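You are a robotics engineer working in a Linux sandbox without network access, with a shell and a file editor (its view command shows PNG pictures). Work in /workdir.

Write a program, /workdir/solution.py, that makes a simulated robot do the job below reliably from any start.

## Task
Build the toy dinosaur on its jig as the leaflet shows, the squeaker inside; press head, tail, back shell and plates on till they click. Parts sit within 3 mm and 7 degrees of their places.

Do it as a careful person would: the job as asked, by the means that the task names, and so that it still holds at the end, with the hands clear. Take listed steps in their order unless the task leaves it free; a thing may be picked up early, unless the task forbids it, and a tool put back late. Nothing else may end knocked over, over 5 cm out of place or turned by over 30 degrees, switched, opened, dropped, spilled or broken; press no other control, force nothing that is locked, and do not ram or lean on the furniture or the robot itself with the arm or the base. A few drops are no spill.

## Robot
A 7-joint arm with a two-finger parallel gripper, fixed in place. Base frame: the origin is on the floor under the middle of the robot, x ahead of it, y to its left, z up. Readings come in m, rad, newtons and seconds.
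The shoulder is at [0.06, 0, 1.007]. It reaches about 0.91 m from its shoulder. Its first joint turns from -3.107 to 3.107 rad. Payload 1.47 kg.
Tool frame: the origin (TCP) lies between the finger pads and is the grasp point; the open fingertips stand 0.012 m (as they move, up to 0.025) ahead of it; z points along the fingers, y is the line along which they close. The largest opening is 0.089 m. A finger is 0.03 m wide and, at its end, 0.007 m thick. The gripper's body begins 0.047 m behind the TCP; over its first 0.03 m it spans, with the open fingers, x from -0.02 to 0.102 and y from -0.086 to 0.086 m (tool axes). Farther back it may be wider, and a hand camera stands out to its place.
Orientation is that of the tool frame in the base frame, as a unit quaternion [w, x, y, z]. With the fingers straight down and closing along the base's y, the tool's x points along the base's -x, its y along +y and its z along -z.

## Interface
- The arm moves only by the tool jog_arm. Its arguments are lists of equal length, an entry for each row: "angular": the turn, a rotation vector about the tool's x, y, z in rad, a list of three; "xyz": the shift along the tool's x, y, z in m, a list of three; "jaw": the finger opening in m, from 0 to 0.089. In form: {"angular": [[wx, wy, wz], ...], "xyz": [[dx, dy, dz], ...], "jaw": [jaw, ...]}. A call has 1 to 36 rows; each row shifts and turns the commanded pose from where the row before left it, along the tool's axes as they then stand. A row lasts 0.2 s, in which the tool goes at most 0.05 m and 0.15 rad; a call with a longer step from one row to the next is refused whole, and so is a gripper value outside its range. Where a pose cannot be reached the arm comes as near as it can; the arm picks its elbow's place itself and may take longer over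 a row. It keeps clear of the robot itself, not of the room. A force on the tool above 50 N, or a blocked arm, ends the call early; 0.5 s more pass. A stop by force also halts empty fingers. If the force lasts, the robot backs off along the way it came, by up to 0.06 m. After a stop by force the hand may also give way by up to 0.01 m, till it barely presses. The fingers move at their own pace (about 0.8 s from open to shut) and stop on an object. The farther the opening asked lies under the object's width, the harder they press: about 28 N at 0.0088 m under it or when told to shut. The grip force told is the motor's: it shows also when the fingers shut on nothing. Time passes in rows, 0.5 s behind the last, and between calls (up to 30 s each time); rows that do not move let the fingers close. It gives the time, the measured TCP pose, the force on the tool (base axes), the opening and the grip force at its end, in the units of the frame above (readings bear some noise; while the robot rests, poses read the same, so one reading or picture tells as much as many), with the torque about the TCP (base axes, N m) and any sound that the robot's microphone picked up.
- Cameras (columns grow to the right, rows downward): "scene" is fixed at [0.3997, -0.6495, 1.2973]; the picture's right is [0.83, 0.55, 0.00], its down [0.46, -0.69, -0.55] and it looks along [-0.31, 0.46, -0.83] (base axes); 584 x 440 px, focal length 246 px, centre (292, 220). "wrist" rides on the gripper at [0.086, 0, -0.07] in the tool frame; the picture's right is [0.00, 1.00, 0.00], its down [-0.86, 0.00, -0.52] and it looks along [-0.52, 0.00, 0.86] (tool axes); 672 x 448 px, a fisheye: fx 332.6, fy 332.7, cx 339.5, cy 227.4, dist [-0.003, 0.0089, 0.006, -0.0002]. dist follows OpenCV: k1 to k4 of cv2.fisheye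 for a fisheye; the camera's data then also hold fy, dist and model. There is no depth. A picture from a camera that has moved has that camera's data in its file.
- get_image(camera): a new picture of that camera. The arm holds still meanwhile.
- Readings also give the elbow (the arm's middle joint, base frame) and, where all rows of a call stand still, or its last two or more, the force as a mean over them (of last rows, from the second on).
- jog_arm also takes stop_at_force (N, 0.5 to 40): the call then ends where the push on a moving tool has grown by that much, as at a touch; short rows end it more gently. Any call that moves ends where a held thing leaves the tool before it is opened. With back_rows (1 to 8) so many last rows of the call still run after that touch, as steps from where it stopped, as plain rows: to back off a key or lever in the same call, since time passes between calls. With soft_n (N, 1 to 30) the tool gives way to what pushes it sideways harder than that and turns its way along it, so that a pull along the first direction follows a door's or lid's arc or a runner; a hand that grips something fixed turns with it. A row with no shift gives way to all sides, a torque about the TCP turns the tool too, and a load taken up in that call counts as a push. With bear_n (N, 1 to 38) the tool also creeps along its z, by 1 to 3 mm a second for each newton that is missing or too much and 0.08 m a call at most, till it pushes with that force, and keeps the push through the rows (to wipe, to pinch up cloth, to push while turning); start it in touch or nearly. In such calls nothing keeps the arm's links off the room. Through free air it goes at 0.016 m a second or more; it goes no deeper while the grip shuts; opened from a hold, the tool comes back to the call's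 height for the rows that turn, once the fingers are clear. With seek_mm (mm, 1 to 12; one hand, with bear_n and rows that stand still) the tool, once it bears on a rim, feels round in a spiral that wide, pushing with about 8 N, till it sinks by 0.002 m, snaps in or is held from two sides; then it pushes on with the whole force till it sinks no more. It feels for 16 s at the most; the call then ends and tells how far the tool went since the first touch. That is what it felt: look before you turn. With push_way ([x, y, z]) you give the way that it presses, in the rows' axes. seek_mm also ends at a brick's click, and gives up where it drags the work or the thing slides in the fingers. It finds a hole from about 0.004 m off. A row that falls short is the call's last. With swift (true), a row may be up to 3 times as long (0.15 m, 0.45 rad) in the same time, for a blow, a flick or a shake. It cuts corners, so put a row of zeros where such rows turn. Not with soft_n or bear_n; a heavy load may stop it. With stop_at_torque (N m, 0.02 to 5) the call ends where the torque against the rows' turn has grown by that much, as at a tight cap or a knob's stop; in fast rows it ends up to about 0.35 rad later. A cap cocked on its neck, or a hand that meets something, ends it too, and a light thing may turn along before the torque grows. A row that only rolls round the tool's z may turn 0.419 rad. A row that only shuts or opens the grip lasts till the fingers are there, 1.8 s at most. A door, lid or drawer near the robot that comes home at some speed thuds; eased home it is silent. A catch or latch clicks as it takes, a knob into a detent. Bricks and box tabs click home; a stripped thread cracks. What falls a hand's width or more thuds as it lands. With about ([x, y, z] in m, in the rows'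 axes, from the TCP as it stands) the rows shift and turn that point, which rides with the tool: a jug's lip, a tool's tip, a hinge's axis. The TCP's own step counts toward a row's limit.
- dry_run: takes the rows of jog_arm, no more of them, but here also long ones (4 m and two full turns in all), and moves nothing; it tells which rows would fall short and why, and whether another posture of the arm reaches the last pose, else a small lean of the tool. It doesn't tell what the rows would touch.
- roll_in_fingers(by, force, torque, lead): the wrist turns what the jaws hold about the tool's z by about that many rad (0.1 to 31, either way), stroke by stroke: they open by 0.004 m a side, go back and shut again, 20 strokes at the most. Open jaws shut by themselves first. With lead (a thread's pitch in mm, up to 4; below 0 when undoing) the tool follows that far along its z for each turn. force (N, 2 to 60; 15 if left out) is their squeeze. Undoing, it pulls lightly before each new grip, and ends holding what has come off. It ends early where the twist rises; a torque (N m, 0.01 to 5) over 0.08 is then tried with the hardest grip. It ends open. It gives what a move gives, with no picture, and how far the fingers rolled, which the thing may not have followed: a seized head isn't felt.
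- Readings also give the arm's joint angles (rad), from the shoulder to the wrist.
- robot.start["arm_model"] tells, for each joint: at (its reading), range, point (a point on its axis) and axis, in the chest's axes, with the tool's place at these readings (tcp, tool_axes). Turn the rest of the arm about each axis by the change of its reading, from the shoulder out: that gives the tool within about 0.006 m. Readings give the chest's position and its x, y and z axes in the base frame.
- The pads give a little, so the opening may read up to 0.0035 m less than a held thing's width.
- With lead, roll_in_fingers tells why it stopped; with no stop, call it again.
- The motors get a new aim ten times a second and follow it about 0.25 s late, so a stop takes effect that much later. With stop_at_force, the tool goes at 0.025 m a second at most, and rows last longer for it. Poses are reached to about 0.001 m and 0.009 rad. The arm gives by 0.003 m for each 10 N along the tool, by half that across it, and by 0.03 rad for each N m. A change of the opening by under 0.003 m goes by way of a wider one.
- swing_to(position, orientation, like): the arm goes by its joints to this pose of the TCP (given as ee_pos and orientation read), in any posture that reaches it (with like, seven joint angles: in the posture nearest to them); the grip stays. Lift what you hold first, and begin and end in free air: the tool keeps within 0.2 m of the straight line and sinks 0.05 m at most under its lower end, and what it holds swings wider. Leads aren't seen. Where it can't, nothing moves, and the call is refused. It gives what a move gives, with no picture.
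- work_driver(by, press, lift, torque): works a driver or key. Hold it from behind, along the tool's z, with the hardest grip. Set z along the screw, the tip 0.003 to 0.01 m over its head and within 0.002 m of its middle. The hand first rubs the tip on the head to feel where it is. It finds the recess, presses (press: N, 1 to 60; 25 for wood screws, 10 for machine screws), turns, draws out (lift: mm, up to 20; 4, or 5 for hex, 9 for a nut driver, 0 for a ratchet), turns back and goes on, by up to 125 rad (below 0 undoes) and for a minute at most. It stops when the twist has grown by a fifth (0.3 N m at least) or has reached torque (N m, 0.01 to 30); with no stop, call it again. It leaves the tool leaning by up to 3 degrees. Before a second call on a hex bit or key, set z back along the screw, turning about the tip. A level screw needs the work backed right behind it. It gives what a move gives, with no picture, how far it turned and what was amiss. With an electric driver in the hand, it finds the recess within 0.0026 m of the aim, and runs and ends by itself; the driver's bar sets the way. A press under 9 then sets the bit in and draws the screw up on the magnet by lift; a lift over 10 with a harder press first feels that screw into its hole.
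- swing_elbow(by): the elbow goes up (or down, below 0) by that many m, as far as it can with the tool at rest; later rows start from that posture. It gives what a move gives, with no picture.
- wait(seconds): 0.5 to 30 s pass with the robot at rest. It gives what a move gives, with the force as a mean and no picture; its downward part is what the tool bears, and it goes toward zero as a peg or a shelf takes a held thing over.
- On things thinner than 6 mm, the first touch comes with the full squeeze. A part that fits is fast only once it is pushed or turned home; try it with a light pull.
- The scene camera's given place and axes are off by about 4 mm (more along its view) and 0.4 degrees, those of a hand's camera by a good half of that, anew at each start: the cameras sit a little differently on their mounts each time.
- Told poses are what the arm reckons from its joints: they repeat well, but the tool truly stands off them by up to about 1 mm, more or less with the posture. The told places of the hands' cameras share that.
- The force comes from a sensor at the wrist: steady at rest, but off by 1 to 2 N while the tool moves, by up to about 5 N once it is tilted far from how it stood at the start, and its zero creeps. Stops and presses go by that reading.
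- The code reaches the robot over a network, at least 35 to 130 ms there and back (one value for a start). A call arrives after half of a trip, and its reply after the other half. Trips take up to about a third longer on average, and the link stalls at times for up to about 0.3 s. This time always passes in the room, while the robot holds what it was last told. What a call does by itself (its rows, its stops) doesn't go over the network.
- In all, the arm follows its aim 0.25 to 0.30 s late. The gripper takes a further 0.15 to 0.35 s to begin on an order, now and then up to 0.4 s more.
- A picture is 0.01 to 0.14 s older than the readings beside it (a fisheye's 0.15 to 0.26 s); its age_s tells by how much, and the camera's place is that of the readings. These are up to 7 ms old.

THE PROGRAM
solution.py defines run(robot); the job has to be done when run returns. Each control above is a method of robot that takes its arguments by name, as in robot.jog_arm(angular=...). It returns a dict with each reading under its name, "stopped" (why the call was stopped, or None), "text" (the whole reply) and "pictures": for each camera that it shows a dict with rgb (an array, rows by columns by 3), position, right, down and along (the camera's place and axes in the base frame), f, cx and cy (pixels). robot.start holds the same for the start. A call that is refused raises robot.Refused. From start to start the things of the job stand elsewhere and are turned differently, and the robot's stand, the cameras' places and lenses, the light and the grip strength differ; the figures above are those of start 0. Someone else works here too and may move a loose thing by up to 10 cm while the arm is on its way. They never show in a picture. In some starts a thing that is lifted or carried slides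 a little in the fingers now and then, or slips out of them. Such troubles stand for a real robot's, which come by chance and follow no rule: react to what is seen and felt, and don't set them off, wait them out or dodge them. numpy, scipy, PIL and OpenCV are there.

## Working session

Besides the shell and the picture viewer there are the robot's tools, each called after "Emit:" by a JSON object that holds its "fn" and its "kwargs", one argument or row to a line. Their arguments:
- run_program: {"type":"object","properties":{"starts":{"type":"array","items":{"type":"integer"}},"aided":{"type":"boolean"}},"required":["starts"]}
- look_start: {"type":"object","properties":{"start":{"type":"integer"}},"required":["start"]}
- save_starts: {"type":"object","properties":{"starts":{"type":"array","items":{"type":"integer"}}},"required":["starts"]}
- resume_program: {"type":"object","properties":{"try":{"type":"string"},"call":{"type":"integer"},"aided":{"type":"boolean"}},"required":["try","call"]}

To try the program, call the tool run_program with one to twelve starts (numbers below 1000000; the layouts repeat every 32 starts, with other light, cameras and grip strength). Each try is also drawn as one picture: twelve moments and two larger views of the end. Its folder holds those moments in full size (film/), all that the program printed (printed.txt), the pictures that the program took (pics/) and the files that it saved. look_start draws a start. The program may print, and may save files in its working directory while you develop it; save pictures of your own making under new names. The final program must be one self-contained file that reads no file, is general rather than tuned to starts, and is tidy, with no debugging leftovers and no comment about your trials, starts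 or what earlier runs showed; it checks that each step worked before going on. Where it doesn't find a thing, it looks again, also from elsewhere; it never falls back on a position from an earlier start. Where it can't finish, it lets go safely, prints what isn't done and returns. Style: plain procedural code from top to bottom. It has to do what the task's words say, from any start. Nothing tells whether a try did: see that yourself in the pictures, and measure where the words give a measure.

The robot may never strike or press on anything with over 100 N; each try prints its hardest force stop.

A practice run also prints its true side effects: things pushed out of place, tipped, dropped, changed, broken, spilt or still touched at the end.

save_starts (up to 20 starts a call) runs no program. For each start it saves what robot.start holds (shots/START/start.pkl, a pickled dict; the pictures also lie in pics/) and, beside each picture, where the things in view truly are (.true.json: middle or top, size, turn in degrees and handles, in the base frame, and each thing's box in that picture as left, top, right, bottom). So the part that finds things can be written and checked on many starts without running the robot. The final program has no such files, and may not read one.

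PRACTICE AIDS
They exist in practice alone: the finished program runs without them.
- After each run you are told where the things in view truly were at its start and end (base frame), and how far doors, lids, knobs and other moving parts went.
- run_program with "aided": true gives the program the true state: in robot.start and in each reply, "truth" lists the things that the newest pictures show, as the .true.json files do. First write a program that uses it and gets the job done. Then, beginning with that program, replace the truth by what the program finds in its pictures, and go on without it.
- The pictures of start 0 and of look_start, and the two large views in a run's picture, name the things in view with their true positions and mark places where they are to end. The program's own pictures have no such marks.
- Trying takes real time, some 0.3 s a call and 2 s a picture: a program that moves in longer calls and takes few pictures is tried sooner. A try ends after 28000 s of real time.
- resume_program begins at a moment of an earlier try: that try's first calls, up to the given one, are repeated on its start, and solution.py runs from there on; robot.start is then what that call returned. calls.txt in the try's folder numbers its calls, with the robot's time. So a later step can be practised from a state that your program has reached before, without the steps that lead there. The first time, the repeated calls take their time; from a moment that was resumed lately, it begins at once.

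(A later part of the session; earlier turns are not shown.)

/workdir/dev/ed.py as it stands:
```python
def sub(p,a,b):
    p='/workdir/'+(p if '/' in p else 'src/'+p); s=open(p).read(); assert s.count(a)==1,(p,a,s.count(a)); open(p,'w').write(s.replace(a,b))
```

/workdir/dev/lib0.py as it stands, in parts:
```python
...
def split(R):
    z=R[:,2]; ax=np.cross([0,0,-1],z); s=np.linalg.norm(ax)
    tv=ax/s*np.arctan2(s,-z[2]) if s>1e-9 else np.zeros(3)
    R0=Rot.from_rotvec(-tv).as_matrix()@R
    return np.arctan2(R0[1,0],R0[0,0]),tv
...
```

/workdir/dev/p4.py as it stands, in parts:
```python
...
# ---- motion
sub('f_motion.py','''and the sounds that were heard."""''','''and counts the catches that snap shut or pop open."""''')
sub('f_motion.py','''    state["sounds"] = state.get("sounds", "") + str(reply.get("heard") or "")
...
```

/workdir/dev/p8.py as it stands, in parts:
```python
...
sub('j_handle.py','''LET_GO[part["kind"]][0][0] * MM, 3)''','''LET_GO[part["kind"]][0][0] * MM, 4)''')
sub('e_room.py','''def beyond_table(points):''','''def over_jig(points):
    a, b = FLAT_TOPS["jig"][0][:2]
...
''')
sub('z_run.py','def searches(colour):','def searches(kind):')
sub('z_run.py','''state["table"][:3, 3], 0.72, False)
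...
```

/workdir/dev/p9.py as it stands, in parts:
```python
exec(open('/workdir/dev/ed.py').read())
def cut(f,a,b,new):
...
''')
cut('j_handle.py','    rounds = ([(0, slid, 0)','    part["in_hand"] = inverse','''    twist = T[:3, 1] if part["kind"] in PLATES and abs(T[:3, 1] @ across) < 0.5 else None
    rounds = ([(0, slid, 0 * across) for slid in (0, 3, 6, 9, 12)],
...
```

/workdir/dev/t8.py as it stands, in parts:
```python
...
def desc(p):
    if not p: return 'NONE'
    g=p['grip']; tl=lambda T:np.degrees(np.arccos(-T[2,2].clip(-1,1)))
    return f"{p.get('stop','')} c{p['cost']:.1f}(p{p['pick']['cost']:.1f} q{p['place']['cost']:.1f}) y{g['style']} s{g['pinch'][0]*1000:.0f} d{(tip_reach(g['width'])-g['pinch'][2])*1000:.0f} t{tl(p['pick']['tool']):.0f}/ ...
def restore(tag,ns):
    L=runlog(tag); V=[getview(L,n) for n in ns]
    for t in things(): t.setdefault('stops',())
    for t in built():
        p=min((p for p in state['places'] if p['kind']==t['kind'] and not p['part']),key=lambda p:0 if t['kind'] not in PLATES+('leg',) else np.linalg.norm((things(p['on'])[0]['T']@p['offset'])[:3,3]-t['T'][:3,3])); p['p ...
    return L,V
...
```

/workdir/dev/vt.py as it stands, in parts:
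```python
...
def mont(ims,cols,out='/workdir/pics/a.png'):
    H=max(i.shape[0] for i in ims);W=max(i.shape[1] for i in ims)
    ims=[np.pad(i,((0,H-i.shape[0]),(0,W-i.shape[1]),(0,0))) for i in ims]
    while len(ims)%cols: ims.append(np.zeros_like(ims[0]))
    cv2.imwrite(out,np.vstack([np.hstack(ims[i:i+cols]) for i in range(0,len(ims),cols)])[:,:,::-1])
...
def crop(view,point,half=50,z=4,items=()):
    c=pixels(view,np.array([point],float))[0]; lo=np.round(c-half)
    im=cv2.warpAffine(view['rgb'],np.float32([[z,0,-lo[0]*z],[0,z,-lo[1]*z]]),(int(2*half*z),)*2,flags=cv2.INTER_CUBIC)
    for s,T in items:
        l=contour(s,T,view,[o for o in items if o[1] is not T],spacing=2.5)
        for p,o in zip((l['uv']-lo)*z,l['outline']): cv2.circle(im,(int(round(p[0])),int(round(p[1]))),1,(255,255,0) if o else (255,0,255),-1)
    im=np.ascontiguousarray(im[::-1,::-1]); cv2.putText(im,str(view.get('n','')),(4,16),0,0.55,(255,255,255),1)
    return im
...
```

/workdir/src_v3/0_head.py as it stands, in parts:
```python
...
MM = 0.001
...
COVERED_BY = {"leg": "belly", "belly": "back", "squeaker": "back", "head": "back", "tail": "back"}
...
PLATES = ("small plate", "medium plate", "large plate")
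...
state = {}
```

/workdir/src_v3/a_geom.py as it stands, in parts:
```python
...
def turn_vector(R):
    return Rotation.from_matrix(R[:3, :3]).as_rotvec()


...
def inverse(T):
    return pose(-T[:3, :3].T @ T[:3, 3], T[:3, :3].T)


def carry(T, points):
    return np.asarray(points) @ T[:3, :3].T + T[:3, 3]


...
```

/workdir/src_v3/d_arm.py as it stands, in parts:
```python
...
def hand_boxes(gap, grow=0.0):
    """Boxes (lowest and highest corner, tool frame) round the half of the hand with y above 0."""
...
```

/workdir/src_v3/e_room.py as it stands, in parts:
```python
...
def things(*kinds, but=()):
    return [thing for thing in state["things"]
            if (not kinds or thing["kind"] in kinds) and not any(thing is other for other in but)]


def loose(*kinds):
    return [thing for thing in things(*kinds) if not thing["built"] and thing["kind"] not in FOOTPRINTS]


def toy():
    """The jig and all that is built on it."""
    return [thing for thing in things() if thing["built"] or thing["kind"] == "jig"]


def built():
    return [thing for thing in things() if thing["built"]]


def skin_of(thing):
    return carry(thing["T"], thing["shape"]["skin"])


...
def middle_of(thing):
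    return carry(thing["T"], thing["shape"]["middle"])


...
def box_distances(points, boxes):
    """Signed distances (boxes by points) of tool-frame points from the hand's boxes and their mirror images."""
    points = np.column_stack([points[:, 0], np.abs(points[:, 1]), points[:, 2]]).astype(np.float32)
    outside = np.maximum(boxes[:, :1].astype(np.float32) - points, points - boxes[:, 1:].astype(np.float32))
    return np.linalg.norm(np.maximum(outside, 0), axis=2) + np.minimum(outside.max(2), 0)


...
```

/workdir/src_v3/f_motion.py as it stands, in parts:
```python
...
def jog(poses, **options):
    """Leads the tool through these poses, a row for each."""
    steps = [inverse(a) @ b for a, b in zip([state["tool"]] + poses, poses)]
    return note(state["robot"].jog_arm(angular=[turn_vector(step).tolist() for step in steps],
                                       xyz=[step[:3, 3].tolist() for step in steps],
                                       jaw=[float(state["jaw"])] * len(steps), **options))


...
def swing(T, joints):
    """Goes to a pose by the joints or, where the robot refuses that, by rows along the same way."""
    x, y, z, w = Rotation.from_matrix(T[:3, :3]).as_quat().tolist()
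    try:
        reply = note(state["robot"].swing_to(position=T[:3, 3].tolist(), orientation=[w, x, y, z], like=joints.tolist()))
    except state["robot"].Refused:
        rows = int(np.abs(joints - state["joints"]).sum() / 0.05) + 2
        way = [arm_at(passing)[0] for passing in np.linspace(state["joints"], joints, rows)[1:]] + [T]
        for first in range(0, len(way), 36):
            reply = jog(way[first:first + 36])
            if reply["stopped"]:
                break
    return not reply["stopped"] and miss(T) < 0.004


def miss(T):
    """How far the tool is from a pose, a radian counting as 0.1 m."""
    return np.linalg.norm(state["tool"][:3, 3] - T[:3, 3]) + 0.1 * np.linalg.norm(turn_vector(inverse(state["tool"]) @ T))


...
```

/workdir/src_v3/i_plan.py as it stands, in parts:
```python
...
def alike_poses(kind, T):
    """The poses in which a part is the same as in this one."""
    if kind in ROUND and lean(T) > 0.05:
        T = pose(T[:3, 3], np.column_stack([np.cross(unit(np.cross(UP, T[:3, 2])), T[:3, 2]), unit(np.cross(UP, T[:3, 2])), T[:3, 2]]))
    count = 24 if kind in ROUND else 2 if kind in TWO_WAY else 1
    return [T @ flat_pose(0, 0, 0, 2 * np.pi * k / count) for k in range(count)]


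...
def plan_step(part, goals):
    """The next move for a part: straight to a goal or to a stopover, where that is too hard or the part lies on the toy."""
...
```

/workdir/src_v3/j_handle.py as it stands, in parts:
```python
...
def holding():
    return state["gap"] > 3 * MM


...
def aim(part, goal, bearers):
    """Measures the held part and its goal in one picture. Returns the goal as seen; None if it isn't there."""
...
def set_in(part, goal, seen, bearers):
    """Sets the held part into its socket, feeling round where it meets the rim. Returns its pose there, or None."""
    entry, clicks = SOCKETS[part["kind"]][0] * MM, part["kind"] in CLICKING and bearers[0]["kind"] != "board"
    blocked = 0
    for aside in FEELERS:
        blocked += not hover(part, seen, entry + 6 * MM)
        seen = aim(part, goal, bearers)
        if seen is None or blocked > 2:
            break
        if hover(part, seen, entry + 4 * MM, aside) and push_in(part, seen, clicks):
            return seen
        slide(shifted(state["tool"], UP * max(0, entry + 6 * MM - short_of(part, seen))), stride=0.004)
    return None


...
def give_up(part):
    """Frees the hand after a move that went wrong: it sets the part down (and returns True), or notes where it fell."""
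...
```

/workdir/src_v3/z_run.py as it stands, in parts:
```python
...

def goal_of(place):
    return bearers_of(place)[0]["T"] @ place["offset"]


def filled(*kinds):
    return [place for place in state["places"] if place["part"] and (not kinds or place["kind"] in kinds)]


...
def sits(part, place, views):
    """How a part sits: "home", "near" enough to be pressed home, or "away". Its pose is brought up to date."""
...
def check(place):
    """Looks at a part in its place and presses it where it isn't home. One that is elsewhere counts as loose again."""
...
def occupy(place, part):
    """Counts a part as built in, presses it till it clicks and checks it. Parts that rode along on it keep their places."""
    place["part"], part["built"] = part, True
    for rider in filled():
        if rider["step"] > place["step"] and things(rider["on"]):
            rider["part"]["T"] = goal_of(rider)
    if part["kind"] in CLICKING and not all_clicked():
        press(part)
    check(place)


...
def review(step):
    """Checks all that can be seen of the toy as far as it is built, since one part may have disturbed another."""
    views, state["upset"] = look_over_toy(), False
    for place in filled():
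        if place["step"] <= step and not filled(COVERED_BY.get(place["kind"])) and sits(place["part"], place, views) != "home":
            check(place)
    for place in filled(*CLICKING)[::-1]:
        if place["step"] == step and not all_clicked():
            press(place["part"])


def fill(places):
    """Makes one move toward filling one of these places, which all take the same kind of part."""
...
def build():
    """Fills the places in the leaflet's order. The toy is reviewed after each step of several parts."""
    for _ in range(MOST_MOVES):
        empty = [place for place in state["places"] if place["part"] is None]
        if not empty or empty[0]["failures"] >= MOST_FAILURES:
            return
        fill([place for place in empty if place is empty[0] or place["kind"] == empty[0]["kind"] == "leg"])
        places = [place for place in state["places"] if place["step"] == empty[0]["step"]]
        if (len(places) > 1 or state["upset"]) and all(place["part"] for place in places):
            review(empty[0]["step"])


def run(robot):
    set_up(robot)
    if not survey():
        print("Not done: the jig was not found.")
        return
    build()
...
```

```bash
cd /workdir && cat dev/t8.py | head -40; cat dev/vt.py; grep -n "plate" src/b_shapes.py; sed -n '/^def plate/,/^def /p' src/b_shapes.py; sed -n '/^def hand_boxes/,/^def /p' src/*.py
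```

```text
exec(open('/workdir/dev/vt.py').read())
def desc(p):
    if not p: return 'NONE'
    g=p['grip']; tl=lambda T:np.degrees(np.arccos(-T[2,2].clip(-1,1)))
    return f"{p.get('stop','')} c{p['cost']:.1f}(p{p['pick']['cost']:.1f} q{p['place']['cost']:.1f}) y{g['style']} s{g['pinch'][0]*1000:.0f} d{(tip_reach(g['width'])-g['pinch'][2])*1000:.0f} t{tl(p['pick']['tool']):.0f}/{tl(p['place']['tool']):.0f} m{(p['pick']['opening']-g['width'])*500:.0f}"
def restore(tag,ns):
    L=runlog(tag); V=[getview(L,n) for n in ns]
    for t in things(): t.setdefault('stops',())
    for t in built():
        p=min((p for p in state['places'] if p['kind']==t['kind'] and not p['part']),key=lambda p:0 if t['kind'] not in PLATES+('leg',) else np.linalg.norm((things(p['on'])[0]['T']@p['offset'])[:3,3]-t['T'][:3,3])); p['part']=t
    return L,V
def truths(v,near,r=0.15): return [(KIND[x['name']],(np.array(x['centre'])*1000).round().tolist(),x['tilt']) for x in v['truth'] if np.linalg.norm(x['centre']-near)<r and KIND[x['name']] not in FOOTPRINTS]
if __name__=='__main__':
    L,V=restore('022_start8',[127,128]); t0=time.time(); seen=find_parts(V,np.array([.728,.345,.745]),0.07,True); print([brief(t) for t in seen],time.time()-t0)
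    part=seen[-1]; print(desc(plan_step(part,[goal_of([p for p in state['places'] if not p['part']][0])])),time.time()-t0)
    L,V=restore('022_start5',[56,57]); t0=time.time(); print([brief(t) for t in find_parts(V,np.array([.464,.283,.75]),0.07,True)],time.time()-t0)
    import re
    l=[x for x in open('/workdir/runs/022_start29/trace.txt') if 'head' in x or 'inspect teal' in x]
    print(''.join(x[:130]+'\n' for x in l[4:12]))
import numpy as np, cv2, pickle, glob, sys, time
from scipy.spatial.transform import Rotation
from scipy import ndimage
from scipy.optimize import least_squares
np.set_printoptions(precision=4,suppress=True,linewidth=200)
for f in sorted(glob.glob('/workdir/src/*.py')): exec(compile(open(f).read(),f,'exec'))
state.update(mount_fix=np.eye(4),mat=None,calibrated=False)
SH=build_shapes()
def loadview(f):
    r=pickle.load(open(f,'rb')); return make_view(r['pictures']['wrist'],pose(*r['pose']) if 'pose' in r else np.eye(4),r.get('gap',0.089))
def overlay(view,items,z=4,pad=12,box=None,match=None):
    lines=[contour(s,T,view,[o for o in items if o[1] is not T],spacing=2.0) for s,T in items]
    uv=np.vstack([l['uv'] for l in lines])
    if box is None:
        c=(uv.min(0)+uv.max(0))/2; h=(uv.max(0)-uv.min(0))/2+pad
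    else: c=(uv.min(0)+uv.max(0))/2 if len(uv) else np.array([336,224]); h=np.array(box)/2
    lo=np.round(c-h); W,H=(2*h*z).astype(int)
    M=np.float32([[z,0,-lo[0]*z],[0,z,-lo[1]*z]])
    im=cv2.warpAffine(view['rgb'],M,(W,H),flags=cv2.INTER_CUBIC)
    for l in lines:
        for p,o in zip((l['uv']-lo)*z,l['outline']): cv2.circle(im,(int(round(p[0])),int(round(p[1]))),1,(255,255,0) if o else (255,0,255),-1)
    return im[::-1,::-1]
def mont(ims,cols,out='/workdir/pics/a.png'):
    H=max(i.shape[0] for i in ims);W=max(i.shape[1] for i in ims)
    ims=[np.pad(i,((0,H-i.shape[0]),(0,W-i.shape[1]),(0,0))) for i in ims]
    while len(ims)%cols: ims.append(np.zeros_like(ims[0]))
    cv2.imwrite(out,np.vstack([np.hstack(ims[i:i+cols]) for i in range(0,len(ims),cols)])[:,:,::-1])
KIND={'figure jig':'jig','cream belly shell':'belly','dinosaur leg':'leg','black squeaker':'squeaker','dinosaur head':'head','dinosaur tail':'tail','teal back shell':'back','small red back plate':'small plate','medium red back plate':'medium plate','large red back plate':'large plate','white parts board':'board','tray of dinosaur shells':'tray','dinosaur leaflet':'leaflet'}
class FakeRobot: pass
def loadlog(f,tags=None):
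    L=pickle.load(open(f,'rb')); r=FakeRobot(); r.start=L['start']
    global build_shapes
    keep=build_shapes; build_shapes=lambda: SH
    set_up(r); build_shapes=keep
    if state.get('mat') is None: state['mat']=mat_colour(L['start']['pictures']['wrist']['rgb'])
    views=[]
    for v in L['views']:
        if tags is None or v['tag'] in tags:
            w=make_view(v['picture'],v['tool'],v['gap']); w['tag']=v['tag']; views.append(w)
    return L,views
def over(s): return loadlog(glob.glob(f'/workdir/runs/01[678]_start{s}/log.pkl')[0])
def compare(L,verbose=False,found=None):
    out=[]; P=[t for t in (found or things()) if t['kind'] not in FOOTPRINTS]; used=set()
    for t in L['truth']:
        k=KIND[t['name']]
        if k in FOOTPRINTS: continue
        d=[np.linalg.norm(middle_of(p)-t['centre']) for p in P]; i=int(np.argmin(d)) if d else -1
        if i<0 or d[i]>0.02: out.append(f"MISS {k} {t['centre']} tilt{t['tilt']}"); continue
        used.add(i); p=P[i]; tl=np.degrees(lean(p['T']))
        dy=np.degrees(wrap(heading(p['T'])-np.radians(t['yaw']+(180 if k in('belly','head') else 0))))
        if k in TWO_WAY or k=='belly': dy=(dy+90)%180-90
        if k in ROUND or t['tilt']>30: dy=0
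        if verbose or p['kind']!=k or d[i]>0.008 or abs(tl-t['tilt'])>25 or p['quality']<0.55 or (abs(dy)>15 and k not in PLATES):
            out.append(f"{k}->{p['kind'] if p['kind']!=k else ''} q{p['quality']:.2f} {d[i]*1000:.0f}mm tilt{t['tilt']}/{tl:.0f} dy{dy:.0f}")
    out+=[f"EXTRA {p['kind']} {middle_of(p).round(3)} q{p['quality']:.2f}" for i,p in enumerate(P) if i not in used]
    return out
_LOGS={}
def runlog(tag):
    f=glob.glob(f'/workdir/runs/{tag}/log.pkl')[-1] if '_' in str(tag) else sorted(glob.glob(f'/workdir/runs/*_start{tag}/log.pkl'))[-1]
    L=pickle.load(open(f,'rb')); r=FakeRobot(); r.start=L['start']
    global build_shapes
    keep=build_shapes; build_shapes=lambda: SH
    set_up(r); build_shapes=keep
    state.update(L['table']); state['calibrated']=True
    return L
def getview(L,n,restore=True):
    v=L['views'][n]; p=dict(v['picture'],rgb=cv2.imdecode(v['picture']['rgb'],1))
    if restore:
        state['mount_fix']=v['mount_fix']; state['things']=[dict({'fitted':False},**t,shape=SH[t['kind']]) for t in v['things']]
        state.update(tool=v['tool'],gap=v['gap'],joints=v['joints'])
    w=make_view(p,v['tool'],v['gap']); w['truth']=v.get('truth'); w['n']=n; return w
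def crop(view,point,half=50,z=4,items=()):
    c=pixels(view,np.array([point],float))[0]; lo=np.round(c-half)
    im=cv2.warpAffine(view['rgb'],np.float32([[z,0,-lo[0]*z],[0,z,-lo[1]*z]]),(int(2*half*z),)*2,flags=cv2.INTER_CUBIC)
    for s,T in items:
        l=contour(s,T,view,[o for o in items if o[1] is not T],spacing=2.5)
        for p,o in zip((l['uv']-lo)*z,l['outline']): cv2.circle(im,(int(round(p[0])),int(round(p[1]))),1,(255,255,0) if o else (255,0,255),-1)
    im=np.ascontiguousarray(im[::-1,::-1]); cv2.putText(im,str(view.get('n','')),(4,16),0,0.55,(255,255,255),1)
    return im
def brief(t): return None if not t else f"{t['kind']} {(middle_of(t)*1000).round(1)} q{t['quality']:.2f} L{np.degrees(lean(t['T'])):.0f} h{np.degrees(heading(t['T'])):.0f}{'' if t['sure'] else ' UNSURE'}"
155:def plate_shape(tab, foot, width, height):
173:        "small plate": plate_shape(4, 4.7, 7.9, 29), "medium plate": plate_shape(5, 6, 9.6, 36),
174:        "large plate": plate_shape(6, 6.9, 11.1, 43),
def plate_shape(tab, foot, width, height):
    blade = height - 10
    levels = ((tab - 1.4, 1.1, 0), (tab, 2.5, 1.5), (tab, 2.5, 10.1), (foot, 4.9, 10.1), (width, 4.9, 10 + 0.4 * blade),
              (0.74 * width, 4.35, 10 + 0.66 * blade), (0.85, 1.3, height))
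    return make_shape("red", [loft([oblong(*level) for level in levels])], crease=0.5, spacing=1.5)


def build_shapes():
def hand_boxes(gap, grow=0.0):
    """Boxes (lowest and highest corner, tool frame) round the half of the hand with y above 0."""
    y, z = gap / 2 / MM, tip_reach(gap) / MM
    boxes = np.array([
        [(-15, y, z - 40), (15, y + 7, z)],
        [(-11, y + 7, z - 42), (11, y + 14, z - 7)],
        [(-15, y + 2, z - 56), (15, y + 19, z - 38)],
        [(-11, y + 12, z - 70), (11, y + 35, z - 47)],
        [(-15, min(y + 2, y / 2 + 8), -60), (15, max(y + 14, 26), z - 50)],
        [(-20, -1, -77), (20, 52, -47)],
        [(-31, -1, -105), (31, 54, -77)],
        [(-39, -1, -150), (39, 54, -105)],
        [(-14, 40, -100), (14, y + 42, z - 55)],
        [(70, -1, -102), (114, 18, -60)],
        [(30, -1, -140), (100, 8, -85)],
        [(-47, -1, -300), (47, 58, -150)]]) * MM
    return boxes + grow * np.array([[-1], [1]])


def arm_at(joints):
```

```bash
cd /workdir && cat > dev/t13.py <<'E'
exec(open('/workdir/dev/t8.py').read().split("if __name__")[0])
ims=[]
for tag,n,kind in (('029_start169',110,'small plate'),('029_start191',102,'large plate'),('024_start125',138,'small plate'),('029_start161',151,'medium plate')):
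    L,V=restore(tag,[n]); v=V[0]
    part=[t for t in loose(kind) if 'in_hand' in t][-1]
    goal=goal_of([p for p in state['places'] if not p['part']][0])
    T=state['tool']@part['in_hand']
    g=min(alike_poses(kind,goal),key=lambda G:np.linalg.norm(turn_vector(inverse(G)@T)))
    tool=g@inverse(part['in_hand'])
    near=[t for t in built() if t['kind'] in PLATES]
    for t in near[-1:]:
        loc=carry(inverse(tool),skin_of(t)); d=box_distances(loc,hand_boxes(0.010)); 
        print(tag,t['kind'],'clear',(d.min(1)*1000).round(1)[:4],'inplane overlap', (box_distances(loc*[1,0,1]+[0,0.008,0],hand_boxes(0.010))[0].min()*1000).round(1), 'camera side', (inverse(g)@tool)[:3,0].round(2))
    ims.append(crop(v,T[:3,3]+[0,0,0.0],90,2.5,[(part['shape'],T)]))
mont(ims,4)
E
OMP_NUM_THREADS=1 python3 dev/t13.py
```

```text
029_start169 medium plate clear [ 2.   8.8 23.1 35.5] inplane overlap 2.0 camera side [0.97 0.03 0.25]
029_start191 medium plate clear [ 1.2  9.3 21.7 34.5] inplane overlap 0.8 camera side [ 1.   -0.01 -0.01]
024_start125 medium plate clear [-0.7  6.7  4.5 17.9] inplane overlap -3.0 camera side [0.71 0.   0.71]
029_start161 large plate clear [ 2.9  9.8 16.4 28.4] inplane overlap 2.9 camera side [ 1.   -0.02  0.01]
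```

```bash
cd /workdir && cat > dev/t14.py <<'E'
exec(open('/workdir/dev/t8.py').read().split("if __name__")[0])
import re
_sur=surroundings
def make(keep):
    def surroundings(point, but=()):
        clouds = [np.zeros((0, 4))]
        for thing in things(but=but):
            if thing["quality"] > 0.45 and np.linalg.norm(middle_of(thing) - point) < thing["shape"]["radius"] + 0.35:
                points = skin_of(thing)
                clouds.append(np.column_stack([points, np.full(len(points), 0.008 if thing["kind"] == "leaflet" else keep if thing['built'] and thing['kind'] in PLATES else 0.0)]))
        cloud = np.vstack(clouds)
        low = (cloud[:, 2] < point[2] - 0.06) | ((cloud[:, 2] < point[2]) & (np.linalg.norm(cloud[:, :3] - point, axis=1) > 0.2))
        return cloud[~low]
    return surroundings
for tag in sys.argv[1:]:
    lines=open(f'/workdir/runs/{tag}/trace.txt').read().splitlines()
    for i,l in enumerate(lines):
        m=re.match(r'\d+s c\d+ v(\d+) plan_step (\w+ plate) (c.*)',l)
        if not m: continue
        n=int(m.group(1)); L,V=restore(tag,[n])
        if not filled(*PLATES): continue
        part=min(loose(m.group(2)),key=lambda t:np.linalg.norm(middle_of(t)-state['tool'][:3,3]))
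        goal=goal_of([p for p in state['places'] if not p['part']][0]); out=[]
        for keep in (0,0.0015):
            surroundings=make(keep); p=plan_step(part,[goal])
            if p and 'stop' not in p:
                d=min(box_distances(carry(inverse(p['place']['tool']),skin_of(t)),hand_boxes(p['grip']['width']))[:2].min() for t in built() if t['kind'] in PLATES)
            else: d=0
            out.append(f"{desc(p)} cl{d*1000:.1f}")
        print(tag[-3:],m.group(2)[:3],' | '.join(out),flush=True)
E
OMP_NUM_THREADS=1 timeout 550 python3 dev/t14.py 029_start169 029_start191 024_start125 026_start135 029_start188
```

```text
169 med  c0.5(p0.1 q0.3) y0 s3 d7 t15/15 m7 cl3.0 |  c0.5(p0.0 q0.2) y0 s6 d7 t0/0 m7 cl4.3
169 lar  c0.6(p0.2 q0.1) y0 s6 d9 t1/0 m7 cl4.4 |  c0.6(p0.1 q0.2) y0 s-6 d9 t1/0 m7 cl4.4
169 med  c1.3(p0.1 q0.3) y0 s6 d5 t15/15 m7 cl2.9 |  c1.5(p0.1 q0.2) y0 s8 d5 t15/15 m7 cl5.4
169 sma  c0.6(p0.1 q0.1) y0 s6 d5 t15/15 m7 cl3.6 |  c1.0(p0.1 q0.6) y0 s6 d5 t15/15 m7 cl3.6
191 med  c8.2(p4.9 q1.1) y0 s-10 d7 t60/60 m7 cl6.8 |  c8.2(p4.9 q1.1) y0 s-10 d7 t60/60 m7 cl6.8
191 lar  c0.9(p0.0 q0.3) y0 s3 d6 t0/0 m7 cl2.4 |  c0.9(p0.0 q0.1) y0 s6 d6 t0/0 m7 cl4.8
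191 med  c0.5(p0.0 q0.1) y0 s6 d7 t0/0 m7 cl3.2 |  c0.7(p0.0 q0.1) y0 s-8 d7 t0/0 m7 cl5.7
191 sma  c0.5(p0.1 q0.1) y0 s-6 d5 t15/15 m7 cl3.8 |  c0.9(p0.1 q0.5) y0 s-6 d5 t15/15 m7 cl3.8
125 med  c1.0(p0.1 q0.1) y0 s6 d5 t2/0 m7 cl4.1 |  c1.2(p0.1 q0.3) y0 s-6 d5 t2/0 m7 cl4.1
125 lar  c0.9(p0.6 q0.1) y0 s-6 d9 t0/0 m7 cl4.6 |  c1.0(p0.6 q0.2) y0 s-6 d9 t0/0 m7 cl4.6
125 med  c0.6(p0.0 q0.3) y0 s-6 d7 t0/0 m7 cl2.4 |  c0.9(p0.0 q0.2) y0 s8 d7 t0/0 m7 cl4.9
125 sma  c6.4(p1.4 q3.7) y0 s-8 d5 t45/45 m7 cl-0.2 |  c8.5(p4.9 q2.2) y0 s8 d4 t30/30 m7 cl5.1
135 med  c0.4(p0.0 q0.1) y0 s6 d7 t0/0 m7 cl4.1 |  c0.6(p0.0 q0.3) y0 s6 d7 t0/0 m7 cl4.1
135 lar  c0.9(p0.0 q0.0) y0 s6 d6 t0/0 m7 cl4.5 |  c0.9(p0.0 q0.1) y0 s6 d6 t0/0 m7 cl4.5
135 med  c8.3(p4.4 q1.4) y0 s-8 d5 t60/60 m7 cl2.4 |  c8.4(p4.3 q1.2) y0 s-8 d3 t60/60 m7 cl4.4
135 sma  c0.9(p0.0 q0.5) y0 s6 d5 t0/0 m7 cl2.8 |  c1.0(p0.0 q0.3) y0 s8 d5 t0/0 m7 cl5.3
188 med  c0.8(p0.4 q0.1) y0 s-6 d7 t0/0 m7 cl4.6 |  c0.8(p0.4 q0.1) y0 s-6 d7 t0/0 m7 cl4.6
188 lar  c0.5(p0.1 q0.3) y0 s-3 d9 t0/0 m7 cl2.5 |  c0.4(p0.1 q0.1) y0 s-6 d9 t0/0 m7 cl5.0
188 med  c2.1(p0.2 q0.1) y0 s-8 d3 t15/15 m7 cl4.4 |  c2.2(p0.2 q0.2) y0 s-8 d3 t15/15 m7 cl4.4
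188 sma  c2.5(p1.5 q0.4) y0 s-6 d5 t30/30 m7 cl3.6 |  c2.9(p1.1 q0.7) y0 s-6 d4 t30/30 m7 cl3.9
```

```bash
cd /workdir && cat dev/ed.py && python3 - <<'E'
exec(open('/workdir/dev/ed.py').read())
sub('e_room','''            points = skin_of(thing)
            clouds.append(np.column_stack([points, np.full(len(points), 0.008 if thing["kind"] == "leaflet" else 0.0)]))
''','''            points, extra = skin_of(thing), 8 if thing["kind"] == "leaflet" else 1.5 * (thing["built"] and thing["kind"] in PLATES)
            clouds.append(np.column_stack([points, np.full(len(points), extra * MM)]))
''')
sub('f_motion','.sum() / 0.05) + 2','.sum() / 0.04) + 2')
sub('j_handle','''        seen = aim(part, goal, bearers)
        if seen is None or blocked > 2:
            break
''','''        again = aim(part, goal, bearers)
        if not holding() or blocked > 2:
            break
        seen = seen if again is None else again
''')
sub('z_run','''def goal_of(place):''','''def borne(place):
    return any(thing["kind"] == place["on"] for thing in toy())


def goal_of(place):''')
sub('z_run','''if rider["step"] > place["step"] and things(rider["on"]):''','''if rider["step"] > place["step"] and borne(rider):''')
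sub('z_run','''        if place["step"] <= step and not filled(COVERED_BY.get(place["kind"])) and sits(place["part"], place, views) != "home":
            check(place)
''','''        shown = place["step"] <= step and borne(place) and not filled(COVERED_BY.get(place["kind"]))
        if shown and sits(place["part"], place, views) != "home":
            check(place)
''')
E
grep -n "def sub" -A8 dev/ed.py; diff -r src src_v3 | head -60
```

```text
def sub(p,a,b):
    p='/workdir/'+(p if '/' in p else 'src/'+p); s=open(p).read(); assert s.count(a)==1,(p,a,s.count(a)); open(p,'w').write(s.replace(a,b))
1:def sub(p,a,b):
2-    p='/workdir/'+(p if '/' in p else 'src/'+p); s=open(p).read(); assert s.count(a)==1,(p,a,s.count(a)); open(p,'w').write(s.replace(a,b))Traceback (most recent call last):
  File "<stdin>", line 2, in <module>
  File "<string>", line 2, in sub
FileNotFoundError: [Errno 2] No such file or directory: '/workdir/src/e_room'
```

```bash
cd /workdir && python3 - <<'E'
exec(open('/workdir/dev/ed.py').read())
sub('e_room.py','''            points = skin_of(thing)
            clouds.append(np.column_stack([points, np.full(len(points), 0.008 if thing["kind"] == "leaflet" else 0.0)]))
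''','''            points, extra = skin_of(thing), 8 if thing["kind"] == "leaflet" else 1.5 * (thing["built"] and thing["kind"] in PLATES)
            clouds.append(np.column_stack([points, np.full(len(points), extra * MM)]))
''')
sub('f_motion.py','.sum() / 0.05) + 2','.sum() / 0.04) + 2')
sub('j_handle.py','''        seen = aim(part, goal, bearers)
        if seen is None or blocked > 2:
            break
''','''        again = aim(part, goal, bearers)
        if not holding() or blocked > 2:
            break
        seen = seen if again is None else again
''')
sub('z_run.py','''def goal_of(place):''','''def borne(place):
    return any(thing["kind"] == place["on"] for thing in toy())


def goal_of(place):''')
sub('z_run.py','''if rider["step"] > place["step"] and things(rider["on"]):''','''if rider["step"] > place["step"] and borne(rider):''')
sub('z_run.py','''        if place["step"] <= step and not filled(COVERED_BY.get(place["kind"])) and sits(place["part"], place, views) != "home":
            check(place)
''','''        shown = place["step"] <= step and borne(place) and not filled(COVERED_BY.get(place["kind"]))
        if shown and sits(place["part"], place, views) != "home":
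            check(place)
''')
E
diff -rq src src_v3; cat src/a_geom.py src/d_arm.py | head -140
```

```text
Files src/e_room.py and src_v3/e_room.py differ
Files src/f_motion.py and src_v3/f_motion.py differ
Files src/j_handle.py and src_v3/j_handle.py differ
Files src/z_run.py and src_v3/z_run.py differ
# ---------------------------------------------------------------- geometry

def unit(v):
    return v / np.maximum(np.linalg.norm(v, axis=-1, keepdims=True), 1e-12)


def wrap(angle):
    return (angle + np.pi) % (2 * np.pi) - np.pi


def turn(vector):
    return Rotation.from_rotvec(vector).as_matrix()


def turn_vector(R):
    return Rotation.from_matrix(R[:3, :3]).as_rotvec()


def pose(place=(0, 0, 0), R=np.eye(3)):
    T = np.eye(4)
    T[:3, :3], T[:3, 3] = R, place
    return T


def flat_pose(x, y, z, yaw=0.0):
    return pose((x, y, z), turn(UP * yaw))


def inverse(T):
    return pose(-T[:3, :3].T @ T[:3, 3], T[:3, :3].T)


def carry(T, points):
    return np.asarray(points) @ T[:3, :3].T + T[:3, 3]


def shifted(T, by):
    return pose(T[:3, 3] + by, T[:3, :3])


def heading(T):
    return np.arctan2(T[1, 0], T[0, 0])


def lean(T):
    return np.arccos(np.clip(T[2, 2], -1, 1))


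def roll_of(T):
    """How far a part is rolled over about its x."""
    return np.arctan2(T[2, 1], T[2, 2])


def shortest_turn(a, b):
    """The rotation vector that takes direction a to direction b."""
    axis = np.cross(a, b)
    return unit(axis) * np.arctan2(np.linalg.norm(axis), np.dot(a, b))


# ---------------------------------------------------------------- the arm's and the hand's shape

def tip_reach(gap):
    """How far the fingertips stand ahead of the TCP at this opening."""
    return np.sqrt(0.055 ** 2 - (gap / 2 - 0.009) ** 2) - 0.0297


def hand_boxes(gap, grow=0.0):
    """Boxes (lowest and highest corner, tool frame) round the half of the hand with y above 0."""
    y, z = gap / 2 / MM, tip_reach(gap) / MM
    boxes = np.array([
        [(-15, y, z - 40), (15, y + 7, z)],
        [(-11, y + 7, z - 42), (11, y + 14, z - 7)],
        [(-15, y + 2, z - 56), (15, y + 19, z - 38)],
        [(-11, y + 12, z - 70), (11, y + 35, z - 47)],
        [(-15, min(y + 2, y / 2 + 8), -60), (15, max(y + 14, 26), z - 50)],
        [(-20, -1, -77), (20, 52, -47)],
        [(-31, -1, -105), (31, 54, -77)],
        [(-39, -1, -150), (39, 54, -105)],
        [(-14, 40, -100), (14, y + 42, z - 55)],
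        [(70, -1, -102), (114, 18, -60)],
        [(30, -1, -140), (100, 8, -85)],
        [(-47, -1, -300), (47, 58, -150)]]) * MM
    return boxes + grow * np.array([[-1], [1]])


def arm_at(joints):
    """The tool's pose, the elbow and the wrist for these joint angles."""
    model = state["arm"]
    T, places = pose(state["chest"]), []
    for angle, point, axis in zip(joints - model["at"], model["point"], model["axis"]):
        places.append(carry(T, point))
        R = turn(unit(axis) * angle)
        T = T @ pose(point - R @ point, R)
    return T @ pose(model["tcp"], model["tool_axes"].T), places[3], places[5]


def postures(T):
    """The elbow-up postures that reach a tool pose, each as joint angles, elbow, wrist and the reach to spare."""
    x, y, z = T[:3, :3].T
    angles = np.arange(-3.05, 3.06, 0.1)

    def solve(roll):
        offset = np.cos(roll)[:, None] * x - np.sin(roll)[:, None] * y
        wrist = T[:3, 3] - HAND_LENGTH * z - WRIST_OFFSET * offset - state["shoulder"]
        span = np.linalg.norm(wrist, axis=1)
        rise, out = np.arcsin(wrist[:, 2] / span), unit(wrist * [1, 1, 0])
        upper = rise + np.arccos(np.clip((UPPER_ARM ** 2 + span ** 2 - FOREARM ** 2) / (2 * UPPER_ARM * span), -1, 1))
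        fore = rise - np.arccos(np.clip((FOREARM ** 2 + span ** 2 - UPPER_ARM ** 2) / (2 * FOREARM * span), -1, 1)) - FOREARM_BEND
        return wrist, span, out, upper, fore, np.cos(fore)[:, None] * out + np.sin(fore)[:, None] * UP, offset

    *_, forearm, offset = solve(angles)
    skew = np.einsum("ij,ij->i", forearm, np.cross(z, offset))
    at = np.flatnonzero(skew[:-1] * skew[1:] < 0)
    rolls = angles[at] + 0.1 * skew[at] / (skew[at] - skew[at + 1])
    found = []
    for roll, wrist, span, out, upper, fore, forearm, offset in zip(rolls, *solve(rolls)):
        level, hinge = np.cross(UP, out), np.cross(offset, z)
        lift = np.pi / 2 - upper - UPPER_ARM_BEND
        joints = np.array([np.arctan2(out[1], out[0]), lift, 0, np.pi / 2 - lift - fore,
                           np.arctan2(np.cross(level, hinge) @ forearm, level @ hinge),
                           np.arctan2(forearm @ offset, forearm @ z), roll])
        low, high = state["arm"]["range"].T
        if span < UPPER_ARM + FOREARM and np.all((joints > low + 0.05) & (joints < high - 0.05)):
            elbow = state["shoulder"] + UPPER_ARM * (np.cos(upper) * out + np.sin(upper) * UP)
            found.append({"joints": joints, "elbow": elbow, "wrist": wrist + state["shoulder"], "spare": UPPER_ARM + FOREARM - span})
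    return found
```

```bash
cd /workdir && python3 - <<'E'
exec(open('/workdir/dev/ed.py').read())
sub('f_motion.py','''        for first in range(0, len(way), 36):
            reply = jog(way[first:first + 36])
            if reply["stopped"]:
                break
''','''        for piece in (way[first:first + 36] for first in range(0, len(way), 36)):
            reply = jog(piece)
            if reply["stopped"] or miss(piece[-1]) > 0.01:
                break
''')
sub('z_run.py','''        fill([place for place in empty if place is empty[0] or place["kind"] == empty[0]["kind"] == "leg"])
        places = [place for place in state["places"] if place["step"] == empty[0]["step"]]
        if (len(places) > 1 or state["upset"]) and all(place["part"] for place in places):
            review(empty[0]["step"])
''','''        places = [place for place in state["places"] if place["step"] == empty[0]["step"]]
        try:
            fill([place for place in empty if place is empty[0] or place["kind"] == empty[0]["kind"] == "leg"])
            if (len(places) > 1 or state["upset"]) and all(place["part"] for place in places):
                review(empty[0]["step"])
        except state["robot"].Refused:
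            empty[0]["failures"] += 1
            if state["held"]:
                give_up(state["held"])
''')
E
./mk.sh dev/trace.py
```

```text
2254 solution.py
```

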